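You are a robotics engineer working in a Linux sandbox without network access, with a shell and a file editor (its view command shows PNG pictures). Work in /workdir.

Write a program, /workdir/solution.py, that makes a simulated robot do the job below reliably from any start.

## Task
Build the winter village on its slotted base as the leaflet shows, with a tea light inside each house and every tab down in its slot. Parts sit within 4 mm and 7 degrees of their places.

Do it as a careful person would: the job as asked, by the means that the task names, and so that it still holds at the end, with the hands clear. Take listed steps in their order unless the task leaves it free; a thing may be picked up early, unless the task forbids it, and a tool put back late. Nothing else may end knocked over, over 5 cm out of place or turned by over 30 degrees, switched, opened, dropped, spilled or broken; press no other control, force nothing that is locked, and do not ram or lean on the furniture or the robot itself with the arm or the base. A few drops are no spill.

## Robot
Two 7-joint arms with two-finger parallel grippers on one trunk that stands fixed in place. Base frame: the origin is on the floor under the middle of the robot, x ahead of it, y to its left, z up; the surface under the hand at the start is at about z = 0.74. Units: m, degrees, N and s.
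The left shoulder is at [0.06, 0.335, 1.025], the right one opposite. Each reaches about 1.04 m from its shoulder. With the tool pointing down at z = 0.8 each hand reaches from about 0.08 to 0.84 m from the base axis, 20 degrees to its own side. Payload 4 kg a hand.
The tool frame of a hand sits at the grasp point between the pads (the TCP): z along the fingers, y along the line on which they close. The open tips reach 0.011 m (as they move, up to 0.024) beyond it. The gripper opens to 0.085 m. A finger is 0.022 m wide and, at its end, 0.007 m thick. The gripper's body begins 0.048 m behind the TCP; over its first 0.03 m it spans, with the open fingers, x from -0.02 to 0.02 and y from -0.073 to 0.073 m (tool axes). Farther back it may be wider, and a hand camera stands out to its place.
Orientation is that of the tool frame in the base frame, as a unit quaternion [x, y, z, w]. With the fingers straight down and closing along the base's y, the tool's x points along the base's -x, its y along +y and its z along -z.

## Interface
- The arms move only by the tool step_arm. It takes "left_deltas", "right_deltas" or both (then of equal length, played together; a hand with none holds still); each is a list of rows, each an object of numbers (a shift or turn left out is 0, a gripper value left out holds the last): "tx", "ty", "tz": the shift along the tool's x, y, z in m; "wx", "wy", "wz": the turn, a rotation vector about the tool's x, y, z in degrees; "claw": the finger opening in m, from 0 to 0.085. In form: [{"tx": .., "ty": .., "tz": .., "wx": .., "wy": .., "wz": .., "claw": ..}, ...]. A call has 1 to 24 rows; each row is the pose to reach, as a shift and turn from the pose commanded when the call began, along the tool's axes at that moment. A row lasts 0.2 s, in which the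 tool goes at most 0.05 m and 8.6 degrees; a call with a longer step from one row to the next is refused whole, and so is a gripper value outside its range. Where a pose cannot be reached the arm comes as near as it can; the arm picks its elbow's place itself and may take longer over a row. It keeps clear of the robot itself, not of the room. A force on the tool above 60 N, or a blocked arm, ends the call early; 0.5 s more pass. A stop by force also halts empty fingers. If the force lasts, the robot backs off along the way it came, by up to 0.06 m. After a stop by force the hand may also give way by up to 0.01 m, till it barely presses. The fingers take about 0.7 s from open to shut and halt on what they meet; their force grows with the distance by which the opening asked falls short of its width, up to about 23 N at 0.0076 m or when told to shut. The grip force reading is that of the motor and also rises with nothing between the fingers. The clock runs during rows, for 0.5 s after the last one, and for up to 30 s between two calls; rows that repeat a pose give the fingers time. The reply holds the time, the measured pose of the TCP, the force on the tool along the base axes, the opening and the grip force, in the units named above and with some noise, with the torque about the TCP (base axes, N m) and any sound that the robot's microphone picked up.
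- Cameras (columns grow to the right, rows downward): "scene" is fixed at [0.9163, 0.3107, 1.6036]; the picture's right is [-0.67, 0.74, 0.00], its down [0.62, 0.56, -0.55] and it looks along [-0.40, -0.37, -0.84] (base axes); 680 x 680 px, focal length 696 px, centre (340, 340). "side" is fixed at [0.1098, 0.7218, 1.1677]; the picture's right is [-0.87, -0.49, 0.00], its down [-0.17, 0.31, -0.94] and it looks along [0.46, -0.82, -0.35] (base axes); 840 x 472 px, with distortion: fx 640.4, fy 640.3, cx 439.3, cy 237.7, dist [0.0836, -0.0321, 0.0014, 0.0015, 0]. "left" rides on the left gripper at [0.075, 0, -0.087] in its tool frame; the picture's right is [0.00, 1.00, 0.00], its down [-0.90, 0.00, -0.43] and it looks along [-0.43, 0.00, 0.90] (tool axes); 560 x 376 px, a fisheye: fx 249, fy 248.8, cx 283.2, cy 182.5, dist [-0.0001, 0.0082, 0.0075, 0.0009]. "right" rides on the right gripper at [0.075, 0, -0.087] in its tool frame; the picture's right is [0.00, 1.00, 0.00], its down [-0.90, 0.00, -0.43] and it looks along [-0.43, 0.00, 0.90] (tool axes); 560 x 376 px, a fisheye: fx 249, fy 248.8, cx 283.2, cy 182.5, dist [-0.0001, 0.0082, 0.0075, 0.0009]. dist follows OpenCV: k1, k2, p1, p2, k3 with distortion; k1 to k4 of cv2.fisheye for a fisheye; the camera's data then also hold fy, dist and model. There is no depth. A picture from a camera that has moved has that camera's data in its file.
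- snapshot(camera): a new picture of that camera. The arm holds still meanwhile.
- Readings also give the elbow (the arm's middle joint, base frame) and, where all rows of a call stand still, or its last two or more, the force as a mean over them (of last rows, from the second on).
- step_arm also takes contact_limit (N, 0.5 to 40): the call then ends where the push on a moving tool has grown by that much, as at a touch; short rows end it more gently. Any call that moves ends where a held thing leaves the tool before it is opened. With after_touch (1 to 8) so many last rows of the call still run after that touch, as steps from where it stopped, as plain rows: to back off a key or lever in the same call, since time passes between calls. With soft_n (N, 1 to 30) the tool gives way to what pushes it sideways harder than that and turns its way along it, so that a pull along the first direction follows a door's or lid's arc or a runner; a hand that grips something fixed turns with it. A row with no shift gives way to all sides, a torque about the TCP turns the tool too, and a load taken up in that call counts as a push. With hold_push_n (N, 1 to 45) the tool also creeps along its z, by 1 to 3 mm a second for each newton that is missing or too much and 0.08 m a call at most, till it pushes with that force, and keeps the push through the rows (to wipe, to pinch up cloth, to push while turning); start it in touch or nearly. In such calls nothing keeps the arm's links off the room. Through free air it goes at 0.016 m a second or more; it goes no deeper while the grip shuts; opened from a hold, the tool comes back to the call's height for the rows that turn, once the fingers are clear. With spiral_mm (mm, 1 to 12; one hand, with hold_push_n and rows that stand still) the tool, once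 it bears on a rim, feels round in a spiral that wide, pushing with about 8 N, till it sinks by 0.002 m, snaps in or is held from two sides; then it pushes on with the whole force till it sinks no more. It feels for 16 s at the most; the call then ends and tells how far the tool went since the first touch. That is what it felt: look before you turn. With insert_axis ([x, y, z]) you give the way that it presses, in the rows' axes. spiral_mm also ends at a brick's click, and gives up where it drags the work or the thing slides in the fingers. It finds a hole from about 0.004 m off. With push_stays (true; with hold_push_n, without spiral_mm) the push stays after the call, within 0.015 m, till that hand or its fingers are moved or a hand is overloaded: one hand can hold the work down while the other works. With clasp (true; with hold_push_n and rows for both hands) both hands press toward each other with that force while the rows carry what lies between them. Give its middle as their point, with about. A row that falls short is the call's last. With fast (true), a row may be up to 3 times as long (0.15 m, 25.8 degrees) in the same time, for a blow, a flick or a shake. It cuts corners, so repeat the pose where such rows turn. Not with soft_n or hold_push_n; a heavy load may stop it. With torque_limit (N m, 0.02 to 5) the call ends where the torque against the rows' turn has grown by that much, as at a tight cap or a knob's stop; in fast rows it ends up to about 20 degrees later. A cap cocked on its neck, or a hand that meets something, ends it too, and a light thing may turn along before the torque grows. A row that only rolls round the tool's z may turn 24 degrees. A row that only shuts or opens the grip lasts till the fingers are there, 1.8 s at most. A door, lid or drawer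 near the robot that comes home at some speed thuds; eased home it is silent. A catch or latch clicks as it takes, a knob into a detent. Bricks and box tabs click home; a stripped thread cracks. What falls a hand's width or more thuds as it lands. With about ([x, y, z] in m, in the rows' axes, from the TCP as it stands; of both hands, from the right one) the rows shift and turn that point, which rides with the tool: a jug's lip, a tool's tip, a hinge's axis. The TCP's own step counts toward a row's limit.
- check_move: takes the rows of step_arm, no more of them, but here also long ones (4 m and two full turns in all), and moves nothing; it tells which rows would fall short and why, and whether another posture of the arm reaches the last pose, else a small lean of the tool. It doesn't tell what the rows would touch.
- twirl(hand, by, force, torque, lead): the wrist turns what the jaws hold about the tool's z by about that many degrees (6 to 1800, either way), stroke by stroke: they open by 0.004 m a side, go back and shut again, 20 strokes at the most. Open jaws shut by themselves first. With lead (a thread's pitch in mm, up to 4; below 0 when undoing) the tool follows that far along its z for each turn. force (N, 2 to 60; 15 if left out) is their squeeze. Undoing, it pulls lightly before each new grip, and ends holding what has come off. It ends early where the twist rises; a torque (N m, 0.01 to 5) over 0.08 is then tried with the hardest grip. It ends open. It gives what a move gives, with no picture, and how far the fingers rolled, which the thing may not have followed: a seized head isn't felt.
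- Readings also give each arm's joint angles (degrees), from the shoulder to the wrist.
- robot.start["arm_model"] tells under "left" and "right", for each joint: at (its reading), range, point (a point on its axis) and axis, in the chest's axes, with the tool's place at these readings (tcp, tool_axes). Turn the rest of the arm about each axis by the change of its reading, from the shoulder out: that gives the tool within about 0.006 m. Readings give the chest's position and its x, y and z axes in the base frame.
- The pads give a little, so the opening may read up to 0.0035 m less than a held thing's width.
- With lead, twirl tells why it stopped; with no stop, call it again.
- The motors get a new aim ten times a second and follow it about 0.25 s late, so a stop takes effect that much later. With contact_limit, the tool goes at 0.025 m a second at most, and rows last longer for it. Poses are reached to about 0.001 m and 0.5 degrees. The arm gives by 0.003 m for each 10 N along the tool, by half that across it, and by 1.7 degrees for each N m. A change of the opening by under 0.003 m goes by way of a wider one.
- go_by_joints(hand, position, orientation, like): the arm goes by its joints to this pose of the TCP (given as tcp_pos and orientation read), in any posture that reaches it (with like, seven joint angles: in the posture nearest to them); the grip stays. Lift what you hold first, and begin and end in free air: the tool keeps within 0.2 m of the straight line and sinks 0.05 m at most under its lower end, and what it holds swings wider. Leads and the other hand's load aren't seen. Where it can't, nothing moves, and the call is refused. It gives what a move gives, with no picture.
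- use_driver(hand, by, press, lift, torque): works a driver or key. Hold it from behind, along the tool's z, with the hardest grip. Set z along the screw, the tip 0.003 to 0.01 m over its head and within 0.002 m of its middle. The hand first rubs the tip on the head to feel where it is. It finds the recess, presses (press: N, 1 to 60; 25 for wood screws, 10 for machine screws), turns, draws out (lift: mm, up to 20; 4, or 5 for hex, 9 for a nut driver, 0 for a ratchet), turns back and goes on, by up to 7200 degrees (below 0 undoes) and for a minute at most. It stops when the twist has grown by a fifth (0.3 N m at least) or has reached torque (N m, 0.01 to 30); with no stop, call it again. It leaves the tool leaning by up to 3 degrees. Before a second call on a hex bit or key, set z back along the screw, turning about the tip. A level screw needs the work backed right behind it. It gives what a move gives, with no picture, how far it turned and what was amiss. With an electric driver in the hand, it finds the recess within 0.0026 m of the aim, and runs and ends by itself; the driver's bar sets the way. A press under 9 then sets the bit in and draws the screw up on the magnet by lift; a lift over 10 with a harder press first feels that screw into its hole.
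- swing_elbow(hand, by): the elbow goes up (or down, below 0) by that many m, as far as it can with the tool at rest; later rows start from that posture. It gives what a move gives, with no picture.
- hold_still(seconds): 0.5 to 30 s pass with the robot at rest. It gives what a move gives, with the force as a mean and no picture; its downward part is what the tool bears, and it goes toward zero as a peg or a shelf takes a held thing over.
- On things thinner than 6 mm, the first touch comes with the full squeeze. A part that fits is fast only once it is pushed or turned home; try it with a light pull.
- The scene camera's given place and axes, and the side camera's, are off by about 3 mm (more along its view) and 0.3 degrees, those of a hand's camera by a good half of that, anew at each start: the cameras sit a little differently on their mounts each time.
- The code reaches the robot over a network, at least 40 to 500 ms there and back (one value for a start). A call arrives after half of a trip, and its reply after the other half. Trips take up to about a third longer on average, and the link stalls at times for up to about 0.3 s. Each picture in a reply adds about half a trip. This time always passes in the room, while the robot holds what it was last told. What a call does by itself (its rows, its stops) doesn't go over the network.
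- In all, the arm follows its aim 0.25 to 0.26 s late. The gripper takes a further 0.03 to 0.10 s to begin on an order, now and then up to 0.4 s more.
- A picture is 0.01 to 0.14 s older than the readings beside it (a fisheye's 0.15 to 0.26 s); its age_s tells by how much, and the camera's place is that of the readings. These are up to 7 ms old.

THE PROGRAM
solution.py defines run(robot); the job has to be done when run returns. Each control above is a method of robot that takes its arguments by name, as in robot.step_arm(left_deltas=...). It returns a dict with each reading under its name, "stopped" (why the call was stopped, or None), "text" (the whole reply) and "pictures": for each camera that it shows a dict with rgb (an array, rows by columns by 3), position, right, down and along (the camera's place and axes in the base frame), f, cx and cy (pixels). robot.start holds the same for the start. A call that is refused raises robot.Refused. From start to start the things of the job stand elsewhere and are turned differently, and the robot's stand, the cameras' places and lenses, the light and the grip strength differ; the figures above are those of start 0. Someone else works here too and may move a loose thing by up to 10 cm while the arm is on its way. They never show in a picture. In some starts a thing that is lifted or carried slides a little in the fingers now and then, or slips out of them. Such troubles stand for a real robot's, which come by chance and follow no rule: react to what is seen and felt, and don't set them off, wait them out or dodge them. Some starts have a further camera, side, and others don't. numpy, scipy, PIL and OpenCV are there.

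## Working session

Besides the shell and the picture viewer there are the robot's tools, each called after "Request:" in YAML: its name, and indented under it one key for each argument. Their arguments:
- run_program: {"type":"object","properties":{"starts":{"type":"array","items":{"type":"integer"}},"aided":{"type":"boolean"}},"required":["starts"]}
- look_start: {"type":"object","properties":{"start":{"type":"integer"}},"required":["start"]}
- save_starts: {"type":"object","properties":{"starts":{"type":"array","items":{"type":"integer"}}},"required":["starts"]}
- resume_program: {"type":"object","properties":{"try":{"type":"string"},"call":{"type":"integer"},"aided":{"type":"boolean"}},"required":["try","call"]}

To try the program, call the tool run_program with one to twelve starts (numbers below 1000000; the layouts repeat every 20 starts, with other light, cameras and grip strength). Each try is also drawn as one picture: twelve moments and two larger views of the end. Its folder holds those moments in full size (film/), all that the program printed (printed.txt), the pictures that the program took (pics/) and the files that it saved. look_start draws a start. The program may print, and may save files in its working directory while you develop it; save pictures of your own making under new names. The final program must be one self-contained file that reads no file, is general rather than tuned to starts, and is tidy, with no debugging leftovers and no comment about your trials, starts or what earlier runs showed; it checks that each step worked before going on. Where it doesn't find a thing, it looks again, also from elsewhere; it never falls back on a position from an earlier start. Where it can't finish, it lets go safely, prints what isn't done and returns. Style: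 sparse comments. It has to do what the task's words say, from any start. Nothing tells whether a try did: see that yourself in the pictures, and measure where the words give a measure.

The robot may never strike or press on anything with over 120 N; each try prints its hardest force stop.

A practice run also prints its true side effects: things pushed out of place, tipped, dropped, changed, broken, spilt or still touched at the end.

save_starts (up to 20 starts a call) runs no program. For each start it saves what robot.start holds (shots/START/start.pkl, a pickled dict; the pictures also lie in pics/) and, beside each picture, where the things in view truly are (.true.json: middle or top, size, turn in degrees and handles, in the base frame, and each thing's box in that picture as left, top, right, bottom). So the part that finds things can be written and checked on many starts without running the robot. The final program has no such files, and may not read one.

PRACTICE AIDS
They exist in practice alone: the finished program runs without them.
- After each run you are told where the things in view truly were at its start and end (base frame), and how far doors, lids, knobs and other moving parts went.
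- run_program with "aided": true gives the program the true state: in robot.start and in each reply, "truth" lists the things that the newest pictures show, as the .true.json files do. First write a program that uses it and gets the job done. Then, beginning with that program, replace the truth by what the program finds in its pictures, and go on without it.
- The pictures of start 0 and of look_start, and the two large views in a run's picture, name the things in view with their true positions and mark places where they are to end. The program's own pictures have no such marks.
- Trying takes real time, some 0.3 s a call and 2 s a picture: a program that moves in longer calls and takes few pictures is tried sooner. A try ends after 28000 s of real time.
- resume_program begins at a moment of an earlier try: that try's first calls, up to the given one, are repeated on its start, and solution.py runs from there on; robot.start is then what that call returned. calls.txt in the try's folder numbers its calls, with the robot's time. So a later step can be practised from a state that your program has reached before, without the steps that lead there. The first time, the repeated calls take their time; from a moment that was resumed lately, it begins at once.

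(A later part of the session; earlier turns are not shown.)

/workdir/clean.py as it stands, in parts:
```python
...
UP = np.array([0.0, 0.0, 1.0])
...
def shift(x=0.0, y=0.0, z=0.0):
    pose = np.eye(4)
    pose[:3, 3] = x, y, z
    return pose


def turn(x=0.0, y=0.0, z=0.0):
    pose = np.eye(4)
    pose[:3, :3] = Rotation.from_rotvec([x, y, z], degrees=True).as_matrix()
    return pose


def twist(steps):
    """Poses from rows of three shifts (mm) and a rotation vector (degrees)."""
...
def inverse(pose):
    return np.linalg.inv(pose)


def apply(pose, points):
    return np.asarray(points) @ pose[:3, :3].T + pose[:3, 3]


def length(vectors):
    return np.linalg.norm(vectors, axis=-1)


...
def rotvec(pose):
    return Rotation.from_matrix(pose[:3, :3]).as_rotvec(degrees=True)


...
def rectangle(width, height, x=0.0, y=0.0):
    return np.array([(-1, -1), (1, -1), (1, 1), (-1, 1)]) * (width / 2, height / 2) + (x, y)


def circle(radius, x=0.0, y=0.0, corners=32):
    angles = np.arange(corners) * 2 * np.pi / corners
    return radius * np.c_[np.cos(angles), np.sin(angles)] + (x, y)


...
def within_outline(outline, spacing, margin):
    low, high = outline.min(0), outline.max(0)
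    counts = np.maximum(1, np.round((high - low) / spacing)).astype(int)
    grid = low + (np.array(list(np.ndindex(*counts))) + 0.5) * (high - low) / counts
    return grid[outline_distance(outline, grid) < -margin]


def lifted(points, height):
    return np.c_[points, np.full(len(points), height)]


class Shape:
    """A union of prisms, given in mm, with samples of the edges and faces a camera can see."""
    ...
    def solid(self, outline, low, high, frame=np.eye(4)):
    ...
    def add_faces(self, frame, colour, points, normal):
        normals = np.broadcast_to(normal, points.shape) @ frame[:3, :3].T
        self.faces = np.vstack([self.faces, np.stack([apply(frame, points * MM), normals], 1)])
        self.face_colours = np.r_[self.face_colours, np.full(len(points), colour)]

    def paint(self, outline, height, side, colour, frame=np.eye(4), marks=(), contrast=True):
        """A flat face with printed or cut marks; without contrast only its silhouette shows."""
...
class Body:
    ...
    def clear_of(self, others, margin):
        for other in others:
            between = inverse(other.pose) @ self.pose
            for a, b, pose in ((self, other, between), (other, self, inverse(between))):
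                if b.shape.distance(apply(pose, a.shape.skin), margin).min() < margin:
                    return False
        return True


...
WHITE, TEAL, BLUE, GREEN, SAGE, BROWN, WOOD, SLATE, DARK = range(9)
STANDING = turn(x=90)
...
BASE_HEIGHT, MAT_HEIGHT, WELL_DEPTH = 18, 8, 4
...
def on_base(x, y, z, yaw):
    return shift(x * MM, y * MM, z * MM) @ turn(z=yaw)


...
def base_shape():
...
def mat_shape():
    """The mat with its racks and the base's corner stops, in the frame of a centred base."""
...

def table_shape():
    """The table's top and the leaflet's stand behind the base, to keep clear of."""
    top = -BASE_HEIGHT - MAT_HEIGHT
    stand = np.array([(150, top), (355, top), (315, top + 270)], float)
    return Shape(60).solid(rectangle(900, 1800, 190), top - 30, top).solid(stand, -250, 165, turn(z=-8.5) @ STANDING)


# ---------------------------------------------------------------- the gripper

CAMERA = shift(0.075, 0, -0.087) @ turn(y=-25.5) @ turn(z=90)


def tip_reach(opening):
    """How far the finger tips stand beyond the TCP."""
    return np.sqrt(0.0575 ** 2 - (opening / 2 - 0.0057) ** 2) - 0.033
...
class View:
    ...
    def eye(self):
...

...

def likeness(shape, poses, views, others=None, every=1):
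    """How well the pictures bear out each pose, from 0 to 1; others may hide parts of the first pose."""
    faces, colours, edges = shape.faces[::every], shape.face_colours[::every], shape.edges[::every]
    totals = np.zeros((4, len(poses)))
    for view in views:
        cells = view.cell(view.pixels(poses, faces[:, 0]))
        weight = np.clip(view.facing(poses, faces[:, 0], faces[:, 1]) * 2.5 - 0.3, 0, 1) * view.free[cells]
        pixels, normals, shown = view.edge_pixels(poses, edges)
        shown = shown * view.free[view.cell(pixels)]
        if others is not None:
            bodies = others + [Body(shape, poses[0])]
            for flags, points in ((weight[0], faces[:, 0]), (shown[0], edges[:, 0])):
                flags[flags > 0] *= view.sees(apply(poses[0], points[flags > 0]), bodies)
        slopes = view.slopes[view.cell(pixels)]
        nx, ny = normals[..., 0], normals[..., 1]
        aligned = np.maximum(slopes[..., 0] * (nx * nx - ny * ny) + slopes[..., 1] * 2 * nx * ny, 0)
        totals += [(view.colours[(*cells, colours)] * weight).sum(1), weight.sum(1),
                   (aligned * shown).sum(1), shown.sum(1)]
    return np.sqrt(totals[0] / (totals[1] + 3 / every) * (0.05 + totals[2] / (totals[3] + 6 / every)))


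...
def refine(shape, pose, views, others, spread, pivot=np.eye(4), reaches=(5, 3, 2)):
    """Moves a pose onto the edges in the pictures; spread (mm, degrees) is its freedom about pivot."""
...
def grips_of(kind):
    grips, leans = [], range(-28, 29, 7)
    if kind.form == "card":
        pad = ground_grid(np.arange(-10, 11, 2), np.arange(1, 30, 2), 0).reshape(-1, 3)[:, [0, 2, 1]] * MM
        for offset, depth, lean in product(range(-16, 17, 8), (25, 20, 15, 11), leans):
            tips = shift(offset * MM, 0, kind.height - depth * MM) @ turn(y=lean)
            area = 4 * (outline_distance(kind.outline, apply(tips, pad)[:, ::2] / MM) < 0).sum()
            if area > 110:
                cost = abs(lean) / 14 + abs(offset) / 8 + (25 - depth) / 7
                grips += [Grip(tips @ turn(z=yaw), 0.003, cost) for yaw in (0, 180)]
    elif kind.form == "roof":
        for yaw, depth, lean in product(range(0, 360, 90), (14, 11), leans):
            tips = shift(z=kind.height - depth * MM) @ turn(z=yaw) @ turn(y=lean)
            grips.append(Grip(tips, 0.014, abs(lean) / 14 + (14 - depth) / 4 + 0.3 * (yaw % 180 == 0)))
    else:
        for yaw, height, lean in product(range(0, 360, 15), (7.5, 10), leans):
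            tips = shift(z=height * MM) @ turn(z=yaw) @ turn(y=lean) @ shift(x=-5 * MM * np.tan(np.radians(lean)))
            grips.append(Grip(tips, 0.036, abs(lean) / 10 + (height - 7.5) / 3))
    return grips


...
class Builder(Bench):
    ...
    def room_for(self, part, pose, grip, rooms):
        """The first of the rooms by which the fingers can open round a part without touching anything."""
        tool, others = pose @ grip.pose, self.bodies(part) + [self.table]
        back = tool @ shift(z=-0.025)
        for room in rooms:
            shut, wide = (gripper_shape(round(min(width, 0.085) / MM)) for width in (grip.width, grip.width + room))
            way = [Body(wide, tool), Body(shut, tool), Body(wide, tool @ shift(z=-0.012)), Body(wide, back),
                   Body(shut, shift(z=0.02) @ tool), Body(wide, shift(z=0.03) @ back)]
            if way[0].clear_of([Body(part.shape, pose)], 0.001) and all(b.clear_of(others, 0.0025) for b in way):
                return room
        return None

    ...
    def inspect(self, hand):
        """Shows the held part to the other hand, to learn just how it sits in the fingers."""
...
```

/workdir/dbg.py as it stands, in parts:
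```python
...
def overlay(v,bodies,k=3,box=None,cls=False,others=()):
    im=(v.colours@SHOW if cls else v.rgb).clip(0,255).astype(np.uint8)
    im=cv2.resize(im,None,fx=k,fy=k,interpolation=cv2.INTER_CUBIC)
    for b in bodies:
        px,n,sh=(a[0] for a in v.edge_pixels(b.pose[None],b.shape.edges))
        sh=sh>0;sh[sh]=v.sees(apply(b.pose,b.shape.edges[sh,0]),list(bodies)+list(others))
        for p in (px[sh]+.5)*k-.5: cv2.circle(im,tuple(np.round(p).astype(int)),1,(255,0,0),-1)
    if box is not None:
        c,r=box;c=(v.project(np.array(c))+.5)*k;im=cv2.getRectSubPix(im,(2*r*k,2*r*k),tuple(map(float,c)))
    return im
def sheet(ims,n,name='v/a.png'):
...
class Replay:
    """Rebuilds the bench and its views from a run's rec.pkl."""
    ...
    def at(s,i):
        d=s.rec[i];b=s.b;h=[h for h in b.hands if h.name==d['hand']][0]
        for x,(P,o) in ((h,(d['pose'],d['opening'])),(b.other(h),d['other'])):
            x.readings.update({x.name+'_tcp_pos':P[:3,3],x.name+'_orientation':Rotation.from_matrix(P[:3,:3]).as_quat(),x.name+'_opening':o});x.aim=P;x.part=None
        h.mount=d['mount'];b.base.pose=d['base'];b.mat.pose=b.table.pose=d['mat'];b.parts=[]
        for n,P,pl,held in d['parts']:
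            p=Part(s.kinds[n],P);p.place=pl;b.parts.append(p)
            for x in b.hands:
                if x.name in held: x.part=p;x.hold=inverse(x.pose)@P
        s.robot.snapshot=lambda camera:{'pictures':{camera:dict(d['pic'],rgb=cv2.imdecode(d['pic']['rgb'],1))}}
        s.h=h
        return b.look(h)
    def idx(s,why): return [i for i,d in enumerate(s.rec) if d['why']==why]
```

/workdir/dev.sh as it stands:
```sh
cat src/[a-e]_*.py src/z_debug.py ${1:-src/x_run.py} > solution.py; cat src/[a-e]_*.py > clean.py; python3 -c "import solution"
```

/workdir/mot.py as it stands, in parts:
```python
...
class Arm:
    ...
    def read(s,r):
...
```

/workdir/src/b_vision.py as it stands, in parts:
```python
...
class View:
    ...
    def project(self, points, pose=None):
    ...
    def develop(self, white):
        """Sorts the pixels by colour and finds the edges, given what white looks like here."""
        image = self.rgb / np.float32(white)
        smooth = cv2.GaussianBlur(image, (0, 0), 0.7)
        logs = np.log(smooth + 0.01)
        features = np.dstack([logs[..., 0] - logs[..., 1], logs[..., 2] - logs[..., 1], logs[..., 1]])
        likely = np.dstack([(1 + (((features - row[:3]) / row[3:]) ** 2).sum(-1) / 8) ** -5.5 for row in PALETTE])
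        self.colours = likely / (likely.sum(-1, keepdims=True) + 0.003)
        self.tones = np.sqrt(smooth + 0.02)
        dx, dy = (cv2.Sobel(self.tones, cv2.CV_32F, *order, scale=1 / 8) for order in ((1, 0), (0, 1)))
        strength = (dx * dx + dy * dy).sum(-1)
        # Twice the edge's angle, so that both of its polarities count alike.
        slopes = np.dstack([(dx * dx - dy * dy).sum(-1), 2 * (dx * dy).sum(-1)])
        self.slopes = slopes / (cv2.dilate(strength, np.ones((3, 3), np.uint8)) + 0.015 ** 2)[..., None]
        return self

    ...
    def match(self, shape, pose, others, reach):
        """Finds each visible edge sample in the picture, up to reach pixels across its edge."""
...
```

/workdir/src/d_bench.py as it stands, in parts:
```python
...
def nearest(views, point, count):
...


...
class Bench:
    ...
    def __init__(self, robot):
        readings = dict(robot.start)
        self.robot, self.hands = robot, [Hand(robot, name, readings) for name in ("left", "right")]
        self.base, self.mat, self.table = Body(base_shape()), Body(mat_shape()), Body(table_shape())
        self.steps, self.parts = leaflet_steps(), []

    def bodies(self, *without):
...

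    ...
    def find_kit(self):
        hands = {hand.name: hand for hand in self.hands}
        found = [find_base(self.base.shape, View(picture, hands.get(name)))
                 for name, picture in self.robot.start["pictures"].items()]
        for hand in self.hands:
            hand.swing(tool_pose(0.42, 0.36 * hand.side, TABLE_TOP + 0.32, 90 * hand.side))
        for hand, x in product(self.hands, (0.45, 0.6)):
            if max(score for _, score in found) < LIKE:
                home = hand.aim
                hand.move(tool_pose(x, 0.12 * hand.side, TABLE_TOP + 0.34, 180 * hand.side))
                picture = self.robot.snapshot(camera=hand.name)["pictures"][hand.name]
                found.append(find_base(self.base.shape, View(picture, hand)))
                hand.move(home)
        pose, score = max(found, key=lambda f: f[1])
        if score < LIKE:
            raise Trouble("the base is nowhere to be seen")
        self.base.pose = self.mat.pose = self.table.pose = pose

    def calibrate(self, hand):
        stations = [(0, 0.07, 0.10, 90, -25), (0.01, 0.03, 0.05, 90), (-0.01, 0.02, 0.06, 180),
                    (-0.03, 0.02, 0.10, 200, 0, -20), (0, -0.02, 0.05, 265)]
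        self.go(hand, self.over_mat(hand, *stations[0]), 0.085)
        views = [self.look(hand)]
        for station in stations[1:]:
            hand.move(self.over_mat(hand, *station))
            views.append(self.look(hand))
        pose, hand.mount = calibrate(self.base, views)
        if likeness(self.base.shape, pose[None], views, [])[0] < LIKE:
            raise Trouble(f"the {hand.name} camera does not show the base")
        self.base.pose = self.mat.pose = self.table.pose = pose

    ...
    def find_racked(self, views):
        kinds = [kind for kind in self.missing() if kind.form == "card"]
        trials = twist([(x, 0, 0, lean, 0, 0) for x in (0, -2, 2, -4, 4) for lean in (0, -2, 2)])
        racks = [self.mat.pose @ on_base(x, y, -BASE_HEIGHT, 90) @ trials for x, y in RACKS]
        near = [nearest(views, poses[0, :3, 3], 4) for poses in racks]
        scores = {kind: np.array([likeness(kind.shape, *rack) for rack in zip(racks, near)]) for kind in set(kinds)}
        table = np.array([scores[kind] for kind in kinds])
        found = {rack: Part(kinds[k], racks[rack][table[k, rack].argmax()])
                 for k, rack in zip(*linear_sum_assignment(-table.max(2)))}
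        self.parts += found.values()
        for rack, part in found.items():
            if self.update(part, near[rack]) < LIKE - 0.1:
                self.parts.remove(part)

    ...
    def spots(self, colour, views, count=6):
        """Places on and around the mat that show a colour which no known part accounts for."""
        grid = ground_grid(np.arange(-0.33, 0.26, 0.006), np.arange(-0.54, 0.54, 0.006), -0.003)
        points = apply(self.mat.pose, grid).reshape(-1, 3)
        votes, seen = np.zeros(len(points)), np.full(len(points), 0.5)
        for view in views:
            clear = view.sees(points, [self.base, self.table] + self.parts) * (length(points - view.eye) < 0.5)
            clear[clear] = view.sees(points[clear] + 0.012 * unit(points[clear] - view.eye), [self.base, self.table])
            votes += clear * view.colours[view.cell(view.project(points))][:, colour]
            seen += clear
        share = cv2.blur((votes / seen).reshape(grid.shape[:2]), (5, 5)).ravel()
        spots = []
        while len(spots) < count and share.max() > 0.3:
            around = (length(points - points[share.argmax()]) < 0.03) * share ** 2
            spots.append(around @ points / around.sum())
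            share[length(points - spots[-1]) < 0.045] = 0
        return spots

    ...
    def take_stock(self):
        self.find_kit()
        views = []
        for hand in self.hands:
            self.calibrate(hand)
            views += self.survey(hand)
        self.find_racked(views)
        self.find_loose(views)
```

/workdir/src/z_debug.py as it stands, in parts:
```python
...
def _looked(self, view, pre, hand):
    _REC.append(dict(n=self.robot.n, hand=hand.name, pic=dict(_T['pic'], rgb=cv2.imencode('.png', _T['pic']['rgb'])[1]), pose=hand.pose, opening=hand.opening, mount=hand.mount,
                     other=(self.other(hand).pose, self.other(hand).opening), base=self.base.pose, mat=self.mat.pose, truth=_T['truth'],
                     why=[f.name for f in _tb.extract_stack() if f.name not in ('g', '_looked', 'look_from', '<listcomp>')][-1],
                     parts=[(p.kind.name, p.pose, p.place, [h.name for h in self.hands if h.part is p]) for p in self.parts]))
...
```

View /workdir/v/a.png

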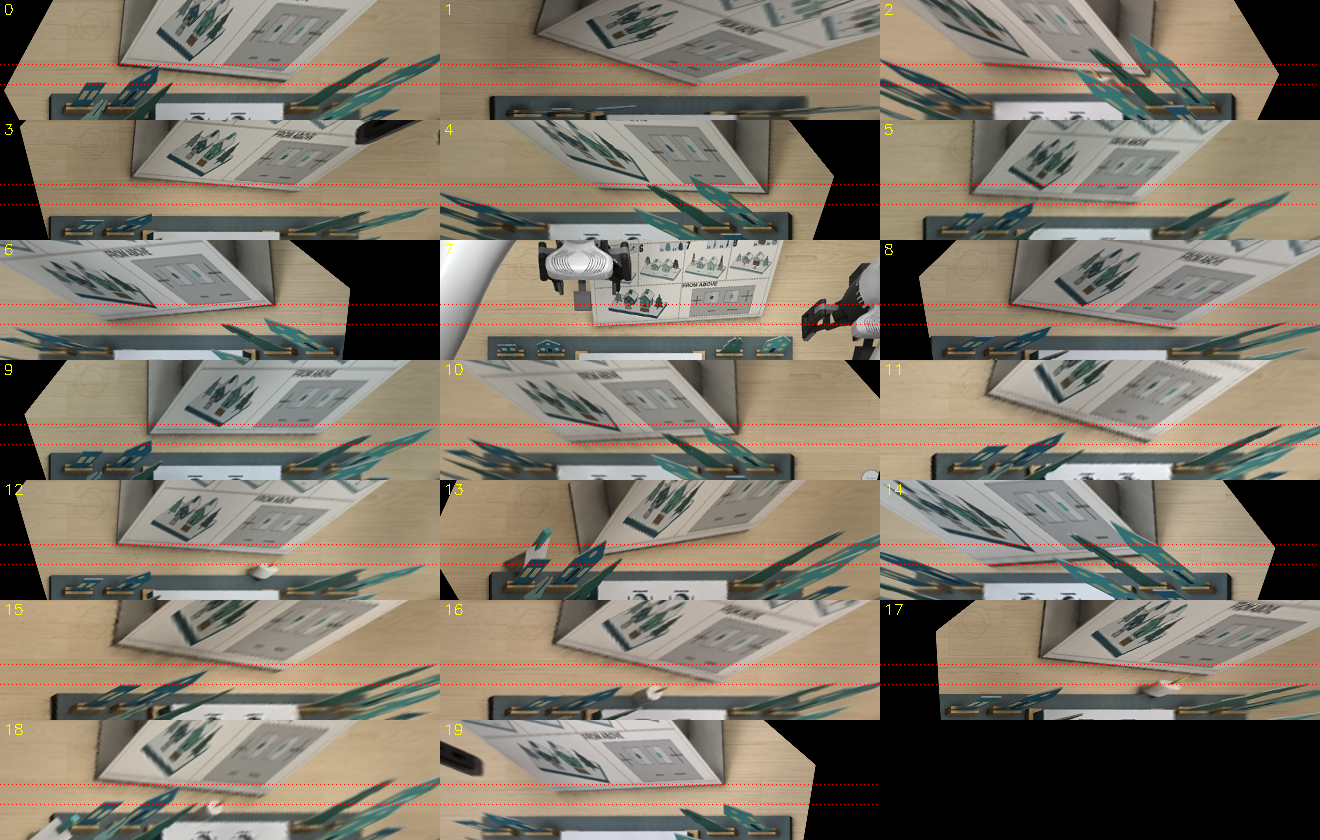

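```bash
cd /workdir && python3 - <<'E'
s=open('src/a_geom.py').read()
a=s.index("def table_shape");b=s.index("# ---------------------------------------------------------------- the gripper")
s=s[:a]+'''def table_shape():
    top = -BASE_HEIGHT - MAT_HEIGHT
    return Shape(200).solid(rectangle(900, 1800, 100), top - 30, top)


def leaflet_shape():
    """The leaflet on its stand, with its frame in the middle of its foot."""
    shape = Shape(12).solid(np.array([(-5, 0), (200, 0), (158, 270)], float), -215, 215, STANDING)
    shape.paint(rectangle(150, 410, 75), 0, 1, WHITE, turn(y=-59))
    shape.add_faces(np.eye(4), WOOD, lifted(within_outline(rectangle(30, 440, -20), 12, 0), 0), UP)
    return shape


'''+s[b:]
s=s.replace('''        for other in others:
            between = inverse(other.pose) @ self.pose
''','''        skin = self.skin
        low, high = skin.min(0) - 0.01, skin.max(0) + 0.01
        for other in others:
            skin = other.skin
            if (skin.min(0) > high).any() or (skin.max(0) < low).any():
                continue
            between = inverse(other.pose) @ self.pose
''')
open('src/a_geom.py','w').write(s)
s=open('src/d_bench.py').read()
s=s.replace('''        self.base, self.mat, self.table = Body(base_shape()), Body(mat_shape()), Body(table_shape())
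''','''        self.base, self.mat, self.table = Body(base_shape()), Body(mat_shape()), Body(table_shape())
        self.leaflet = Body(leaflet_shape())
''')
s=s.replace("[self.base, self.table]","[self.base, self.leaflet]")
s=s.replace('''        self.base.pose = self.mat.pose = self.table.pose = pose

    def survey''','''        self.base.pose = self.mat.pose = self.table.pose = pose
        return views

    def find_leaflet(self, views):
        foot = self.mat.pose @ on_base(0, 0, -BASE_HEIGHT - MAT_HEIGHT, 0)
        poses = foot @ twist(list(product(range(140, 290, 8), range(-120, 121, 30), [0], [0], [0], range(-24, 25, 3))))
        pose = poses[likeness(self.leaflet.shape, poses, views, every=3).argmax()]
        self.leaflet.pose = refine(self.leaflet.shape, pose, views, self.bodies(), [5, 15, 0.1, 0.01, 0.01, 2])

    def survey''')
s=s.replace('''        views = []
        for hand in self.hands:
            self.calibrate(hand)
            views += self.survey(hand)
''','''        close, views = [], []
        for hand in self.hands:
            close += self.calibrate(hand)
            views += self.survey(hand)
        self.find_leaflet(close[::2] + views)
''')
open('src/d_bench.py','w').write(s)
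s=open('src/e_job.py').read()
s=s.replace("self.bodies(part) + [self.table]","self.bodies(part) + [self.table, self.leaflet]")
open('src/e_job.py','w').write(s)
s=open('src/c_arm.py').read()
s=s.replace("if area > 110:","if area > 70:")
open('src/c_arm.py','w').write(s)
s=open('src/z_debug.py').read()
s=s.replace("mat=self.mat.pose,","mat=self.mat.pose, leaflet=self.leaflet.pose,")
open('src/z_debug.py','w').write(s)
s=open('dbg.py').read()
s=s.replace("b.parts=[]\n","b.parts=[];b.leaflet.pose=d.get('leaflet') if d.get('leaflet') is not None else b.leaflet.pose\n")
open('dbg.py','w').write(s)
E
sh dev.sh
cat > t1.py <<'E'
from dbg import *
import clean,time,inspect
src=inspect.getsource(likeness);exec(src[:src.rindex('    return')].replace('def likeness','def parts')+'    return np.r_[totals[0]/totals[1],totals[2]/totals[3],totals[1],totals[3]]')
ims=[]
for run in ('008_start12','008_start17','008_start19'):
  R=Replay(run);cv=[R.at(i) for i in R.idx('calibrate')];vs=[R.at(i) for i in R.idx('survey')];b=R.b
  t=time.time();b.find_leaflet(cv[::2]+vs);L=inverse(b.mat.pose)@b.leaflet.pose;print(L[:3,3]*1e3,rotvec(L),time.time()-t)
  clean.LIKE=.1;b.find_racked(vs)
  if run[-1]=='7':
    for p in b.parts: print(p.kind.name,parts(p.shape,p.pose[None],nearest(vs,p.centre,4),b.bodies(p)))
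    for i in (2,5,6):
      for c in (0,1): ims.append(overlay(vs[i],[],2,(apply(b.mat.pose,(0,.27*(1 if i<4 else -1),0)),120),cls=c))
sheet(ims[::2]+ims[1::2],3)
E
python3 t1.py
```

```text
[188.   0. -26.] [-0.  0. -3.] 0.37032413482666016
[204.   0. -26.] [-0. -0. -6.] 0.34409666061401367
blue side wall [ 0.3   0.47 63.58 76.15]
blue side wall [ 0.13  0.31 16.61 19.89]
teal side wall [  0.54   0.52 174.05 229.96]
teal side wall [  0.48   0.48 187.47 251.52]
blue gable wall [ 0.45  0.3  25.54 40.92]
blue gable wall [  0.69   0.5  135.16 234.34]
teal gable wall [  0.74   0.51 113.38 173.4 ]
teal gable wall [ 0.45  0.31 28.43 41.4 ]
short fir foot [ 0.64  0.33 42.7  64.05]
tall fir foot [ 0.32  0.4  26.32 30.45]
short fir crown [  0.54   0.22  87.3  135.99]
tall fir crown [  0.71   0.39  91.42 110.3 ]
fence [  0.85   0.37 106.9  113.59]
bear [  0.59   0.31  89.3  139.39]
[196. -60. -26.] [-0.  0.  3.] 0.3455471992492676
```

View /workdir/v/a.png

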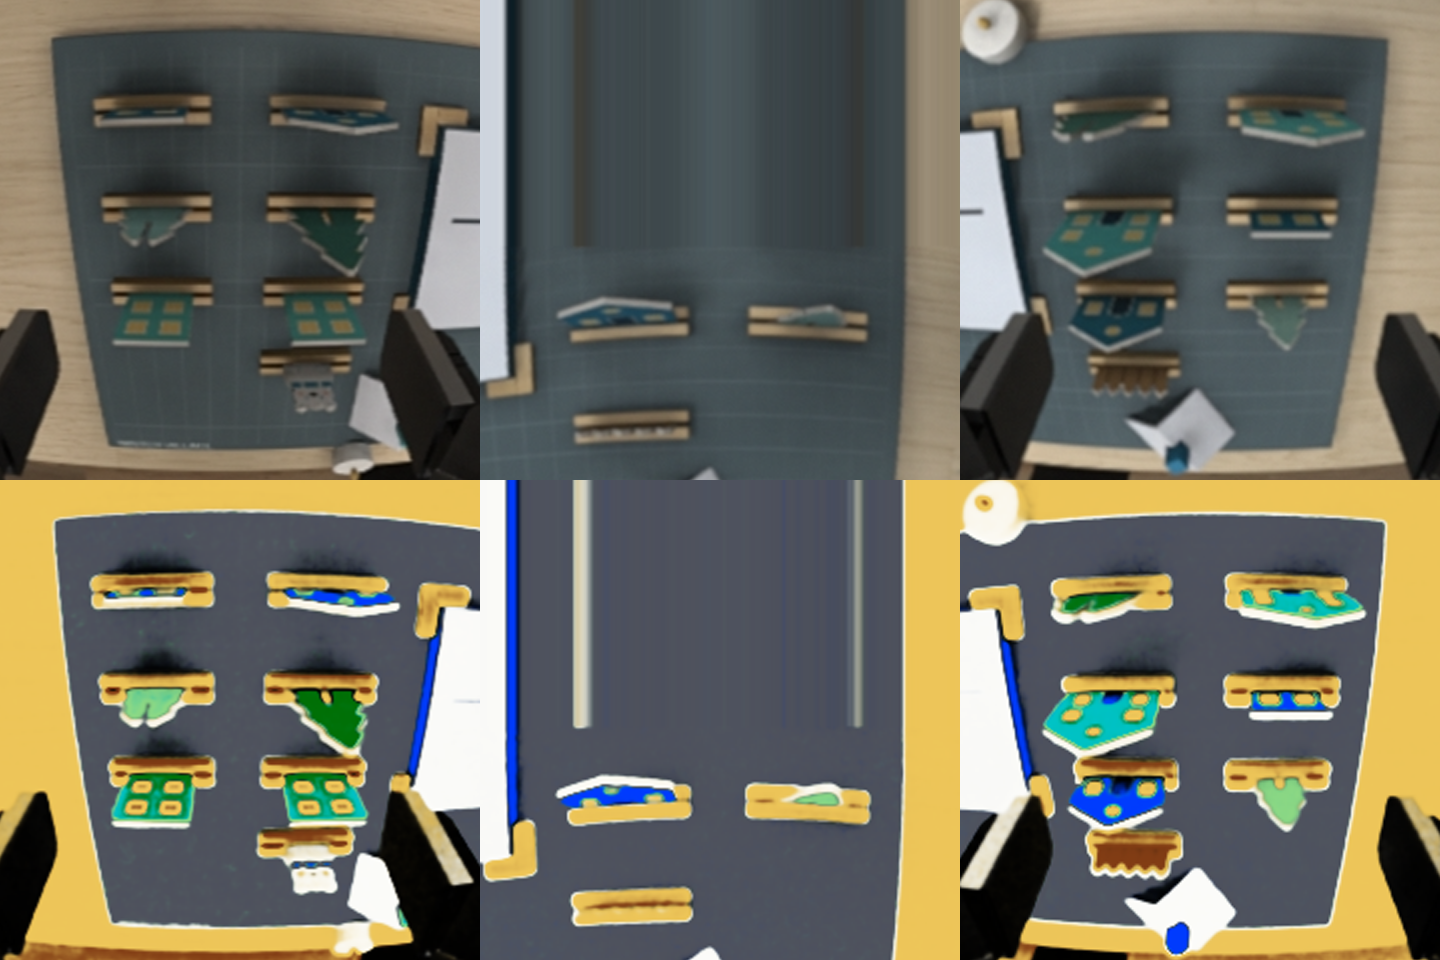

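```bash
cd /workdir && sed -i 's/likely.sum(-1, keepdims=True) + 0.003/likely.max(-1, keepdims=True) + 0.003/; s/+ 0.015 \*\* 2)/+ 0.01 ** 2)/' src/b_vision.py && sed -i 's/if self.update(part, near\[rack\]) < LIKE - 0.1/if self.update(part, near[rack]) < LIKE - 0.2/' src/d_bench.py && sed -i 's/LIKE - 0.1/LIKE - 0.2/' src/e_job.py && sed -i 's/v.colours@SHOW if/v.colours@SHOW\/(v.colours.sum(-1,keepdims=True)+.01) if/' dbg.py && sh dev.sh
```

```text
(no output)
```

Request:
run_program:
  starts: [5]
  aided: true

```text
start 5: the program ran to its end; ended at 174 s after 91 calls; force stops 0; side effects: vl light is still touched; picture: runs/009_start5/film.png
truly, at the start (base frame, m): blue gable wall middle [0.561, 0.31, 0.783], turned -90.0 degrees; blue side wall middle [0.501, -0.23, 0.772], turned -90.0 degrees; blue gable wall middle [0.442, -0.13, 0.783], turned -90.0 degrees; blue side wall middle [0.561, 0.41, 0.772], turned -90.0 degrees; blue chimney roof middle [0.292, -0.021, 0.771], turned 121.0 degrees; battery tea light middle [0.309, -0.143, 0.764], turned -40.0 degrees; teal gable wall middle [0.502, -0.13, 0.794], turned -90.0 degrees; teal side wall middle [0.441, 0.31, 0.781], turned -90.0 degrees; teal gable wall middle [0.562, -0.23, 0.794], turned -90.0 degrees; teal side wall middle [0.441, 0.41, 0.781], turned -90.0 degrees; teal chimney roof middle [0.326, 0.159, 0.774], turned 67.0 degrees; battery tea light middle [0.283, 0.301, 0.764], turned -77.0 degrees; tall fir foot middle [0.562, -0.13, 0.788], turned -90.0 degrees; tall fir crown middle [0.5, 0.31, 0.792], turned -90.0 degrees; short fir foot middle [0.501, 0.41, 0.778], turned -90.0 degrees; short fir crown middle [0.44, -0.23, 0.78], turned -90.0 degrees
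truly, at the end (base frame, m): blue gable wall middle [0.562, 0.31, 0.783], turned -90.0 degrees; blue side wall middle [0.501, -0.23, 0.772], turned -90.0 degrees; blue gable wall middle [0.442, -0.13, 0.783], turned -90.0 degrees; blue side wall middle [0.561, 0.41, 0.772], turned -90.0 degrees; blue chimney roof middle [0.292, -0.021, 0.771], turned 121.0 degrees; battery tea light middle [0.505, 0.141, 0.781], turned -65.0 degrees; teal gable wall middle [0.504, -0.13, 0.794], turned -90.0 degrees; teal side wall middle [0.442, 0.31, 0.781], turned -90.0 degrees; teal gable wall middle [0.564, -0.23, 0.794], turned -90.0 degrees; teal side wall middle [0.442, 0.41, 0.781], turned -90.0 degrees; teal chimney roof middle [0.326, 0.159, 0.774], turned 67.0 degrees; battery tea light middle [0.283, 0.301, 0.764], turned -77.0 degrees; tall fir foot middle [0.563, -0.13, 0.788], turned -90.0 degrees; tall fir crown middle [0.5, 0.31, 0.792], turned -90.0 degrees; short fir foot middle [0.501, 0.41, 0.778], turned -90.0 degrees; short fir crown middle [0.44, -0.23, 0.78], turned -90.0 degrees
```

```bash
cd /workdir; cut -c1-260 runs/009_start5/log.txt
```

```text
[5]   swing left [-40.3, 11.4, -42.8, 94.5, 7.9, 77.4, 86.3]
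[9]   swing right [-41.8, 11.6, -44.5, 94.5, 8.1, 77.5, 86.1]
[25] cal left [485.01  90.35 766.58] [-0.3  0.4 -6.4 -0.1  0.1 -0.1]
[57] cal right [484.95  90.11 765.72] [-2.  -0.1 -3.6  0.2  0.  -0.2]
[72]   update blue side wall 0.65 [ 0.4 -0.1 -0.2  0.5 -0.1 -0.1] truth-est [-0.45 -0.53  0.46] tilt 2/3
[72]   update blue side wall 0.36 [ 0.1  0.1 -0.   0.4  0.   0. ] truth-est [ 0.57 -0.28  0.33] tilt 2/2
[72]   update teal side wall 0.66 [ 0.1 -0.3  0.1  0.5 -0.1  0.2] truth-est [-0.36 -0.12  0.25] tilt 2/2
[72]   update teal side wall 0.65 [ 0.  -0.4 -0.   0.6  0.  -0.1] truth-est [-0.45 -0.11  0.34] tilt 2/3
[72]   update blue gable wall 0.72 [-0.2 -0.4  0.   0.4  0.  -0. ] truth-est [-0.55  0.01 -0.18] tilt 2/2
[72]   update blue gable wall 0.72 [ 0.4 -0.2 -0.4  0.1  0.  -0.1] truth-est [ 0.28 -0.49  0.19] tilt 2/2
[72]   update teal gable wall 0.73 [ 0.6 -0.2 -0.3 -0.  -0.   0. ] truth-est [ 0.01 -0.73  0.13] tilt 2/2
[72]   update teal gable wall 0.54 [ 0.   0.2 -0.   0.3 -0.  -0. ] truth-est [-0.01 -0.2  -0.18] tilt 2/2
[72]   update short fir foot 0.56 [ 0.3 -0.2  0.   1.1  0.  -0.3] truth-est [-0.42 -0.43 -0.17] tilt 2/3
[72]   update tall fir foot 0.59 [ 0.5  0.2  0.1  0.5  0.  -0.2] truth-est [ 0.21 -0.74  0.43] tilt 2/3
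[72]   update short fir crown 0.46 [ 1.6  0.4  0.   0.4 -0.1 -0.2] truth-est [-0.19  0.44  0.24] tilt 0/0
[72]   update tall fir crown 0.57 [ 0.2  0.2 -0.1  0.4 -0.   0.3] truth-est [ 0.21 -0.29  0.36] tilt 0/0
[72]   update fence 0.61 [ 0.3 -0.1 -0.1 -0.2 -0.  -0. ] 
[72]   update bear 0.43 [-0.4  0.3  0.1  0.5 -0.  -0. ] 
[72] loose [('teal roof', array([0.33, 0.16, 0.77]), 'truth-est [ 0.49 -0.87  0.02] tilt 0/1'), ('tea light', array([ 0.31, -0.14,  0.76]), 'truth-est [ 0.03 -0.45  1.3 ] tilt 0/1'), ('blue roof', array([ 0.29, -0.02,  0.77]), 'truth-est [0.91 0.43 0.16] tilt 
[72] PLAN tea light call 49 right cost 0.0 [   0.31   -0.14    0.78 -141.44   -1.12    0.3 ] [-164.93   -0.      0.  ] 0.017 2.2s
[85]   update tea light 0.88 [ 0.1 -0.1 -0.6  0.7 -0.7 -0. ] truth-est [-0.02 -0.17  1.87] tilt 0/0
[102]   inspect [ 1.7  0.8  3.7  1.8 -6.7 -0.1] op 0.0357
[110]   base [ 0.3 -0.1  0.1 -0.   0.  -0.1]
[113]   feel True [ 0.1 -0.   5.3 -0.  -0.2  0. ] -> [ 0.1  0.2  5.   0.1 -0.1 -0.1] [0.4, 3.3, 0.5]
[123]   spiral 9.5s [ 0.6  2.5  3.2 -1.  -0.4 -0.2] [-0.6, 1.1, 1.0]
[124]   base [ 0.2  0.5  0.1 -0.  -0.  -0. ]
[131]   feel True [-0.  -0.4  5.8 -0.2 -0.2 -0.2] -> [-0.2  1.   3.7 -0.1 -0.2 -0.3] [2.2, 1.4, 1.0]
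[148]   spiral 17.3s [-0.2  1.3  2.5  1.  -0.6  1.1] [-2.1, -2.4, 9.6]
[150]   base [-0.5 -0.7  0.1 -0.  -0.  -0.1]
[155]   feel True [-0.2  0.2  5.9  0.1  0.2  0.1] -> [ 0.9  1.1  2.7 -0.1  0.1  0.1] [1.0, 1.6, 0.3]
[172]   spiral 17.4s [ 1.8  2.8  2.  -1.4 -0.4  2.2] [-0.8, -3.2, 6.6]
[174] TROUBLE in seat call 91 : the tea light does not go into its place
[174] Traceback (most recent call last):
  File "solution.py", line 1243, in run
    try: b.install(kind,place)
         ~~~~~~~~~^^^^^^^^^^^^
  File "solution.py", line 1165, in install
    self.seat(hand, goal)
    ~~~~~~~~~^^^^^^^^^^^^
  File "solution.py", line 1206, in g
    try: r = f(self, *a, **k)
             ~^^^^^^^^^^^^^^^
  File "solution.py", line 1144, in seat
    raise Trouble(f"the {part.kind.name} does not go into its place")
<run_path>.Trouble: the tea light does not go into its place
```

```bash
cd /workdir && cat > show.py <<'E'
from dbg import *
import sys
R=Replay(sys.argv[1]);a,z=int(sys.argv[2]),int(sys.argv[3]);whys=sys.argv[4].split(',') if len(sys.argv)>4 else None
ims=[]
for i,d in enumerate(R.rec):
    if not a<=d['n']<=z or (whys and d['why'] not in whys): continue
    v=R.at(i);b=R.b
    held=[h for h in b.hands if h.part]
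    if held:
        p=held[0].part
        for e in R.rec[i+1:]:
            if e['why']!='inspect':
                P=[q[1] for q in e['parts'] if q[3]]
                if P and d['why']=='inspect': p.pose=held[0].pose@inverse(e['pose'])@P[0]
                break
    else: p=min(b.parts,key=lambda p:length(p.centre-apply(R.h.pose,[0,0,.1]))) if b.parts else None
    c=p.centre if p else b.base.pose[:3,3];r=int(np.clip(16/length(c-v.eye),50,130))
    im=overlay(v,[p]*bool(p)+([b.base] if 'base' in d['why'] else []),3,(c,r),others=[h.body for h in b.hands if h is not R.h]+b.parts)
    im=cv2.resize(im,(390,390),interpolation=cv2.INTER_AREA);cv2.putText(im,f"{d['n']} {d['why']}",(3,14),0,.5,(255,255,0));ims.append(im)
sheet(ims[:16],4)
E
python3 show.py 009_start5 50 100; sed -n 50,92p runs/009_start5/calls.txt | cut -c1-110
```

```text
50 78.5 s check_move
51 82.4 s step_arm
52 82.5 s snapshot
53 82.8 s check_move
54 84.7 s step_arm
55 84.8 s snapshot
56 85.2 s check_move
57 87.0 s step_arm
58 88.1 s step_arm
59 90.5 s step_arm
60 92.0 s step_arm
61 93.8 s step_arm
62 94.1 s check_move
63 97.6 s step_arm
64 97.7 s check_move
65 101.6 s step_arm
66 101.7 s snapshot
67 102.0 s snapshot
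68 102.4 s check_move
69 105.1 s step_arm
70 105.2 s check_move
71 107.3 s step_arm
72 109.6 s step_arm
73 109.7 s snapshot
74 111.7 s step_arm
75 113.2 s step_arm
76 122.7 s step_arm
77 124.3 s step_arm
78 124.5 s snapshot
79 126.3 s step_arm
80 127.4 s step_arm
81 128.4 s step_arm
82 129.5 s step_arm
83 131.0 s step_arm
84 148.3 s step_arm
85 149.9 s step_arm
86 150.1 s snapshot
87 151.9 s step_arm
88 152.9 s step_arm
89 154.7 s step_arm
90 172.1 s step_arm
91 173.9 s step_arm
```

View /workdir/v/a.png

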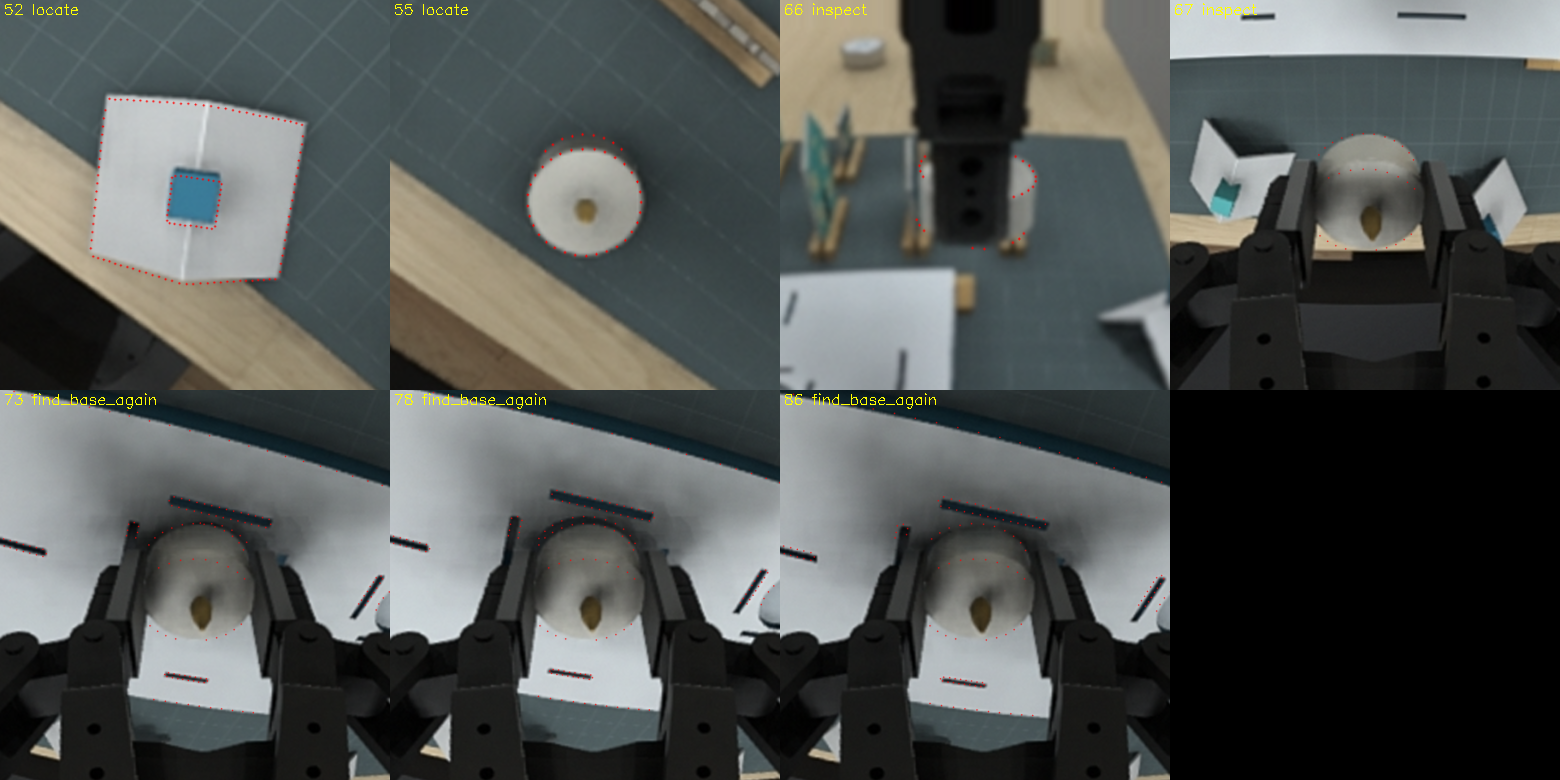

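```bash
cd /workdir && cat > t1.py <<'E'
from dbg import *
R=Replay('009_start5');vs=[R.at(i) for i in R.idx('survey')]+[R.at(i) for i in R.idx('locate')[1:]];b=R.b
for c in ([0.309,-0.143],[0.283,0.301]):
  near=nearest(vs,np.r_[c,.76],4)
  for r in (17.5,17.75,18,18.25):
    S=Shape().paint(circle(r),0,1,WHITE)
    P=refine(S,shift(*c,.765),near,[],[3,3,3,.01,.01,.01]);e=[]
    for v in near:
        pts,px,n,w=v.match(S,P,[],2);e+=list(((px-v.project(apply(P,pts)))*n).sum(1))
    print(r,P[:3,3]*1e3,np.mean(e).round(2),np.std(e).round(2))
ims=[]
for i in R.idx('inspect'):
    v=R.at(i);p=[h for h in R.b.hands if h.part][0].part
    v.rgb=(v.rgb-40)*1.7
    ims+=[overlay(v,[],6,(p.centre,55)),overlay(v,[p],6,(p.centre,55))]
sheet(ims,2)
E
python3 t1.py
```

```text
17.5 [ 309.23 -142.55  765.02] 0.34 0.32
17.75 [ 309.13 -142.59  764.78] 0.16 0.24
18 [ 309.09 -142.66  764.59] -0.05 0.28
18.25 [ 309.   -142.69  764.36] -0.23 0.29
17.5 [283.85 301.16 765.72] 0.42 0.35
17.75 [283.75 301.16 765.6 ] 0.27 0.38
18 [283.62 301.12 765.45] 0.13 0.4
18.25 [283.62 301.14 765.55] -0.03 0.43
```

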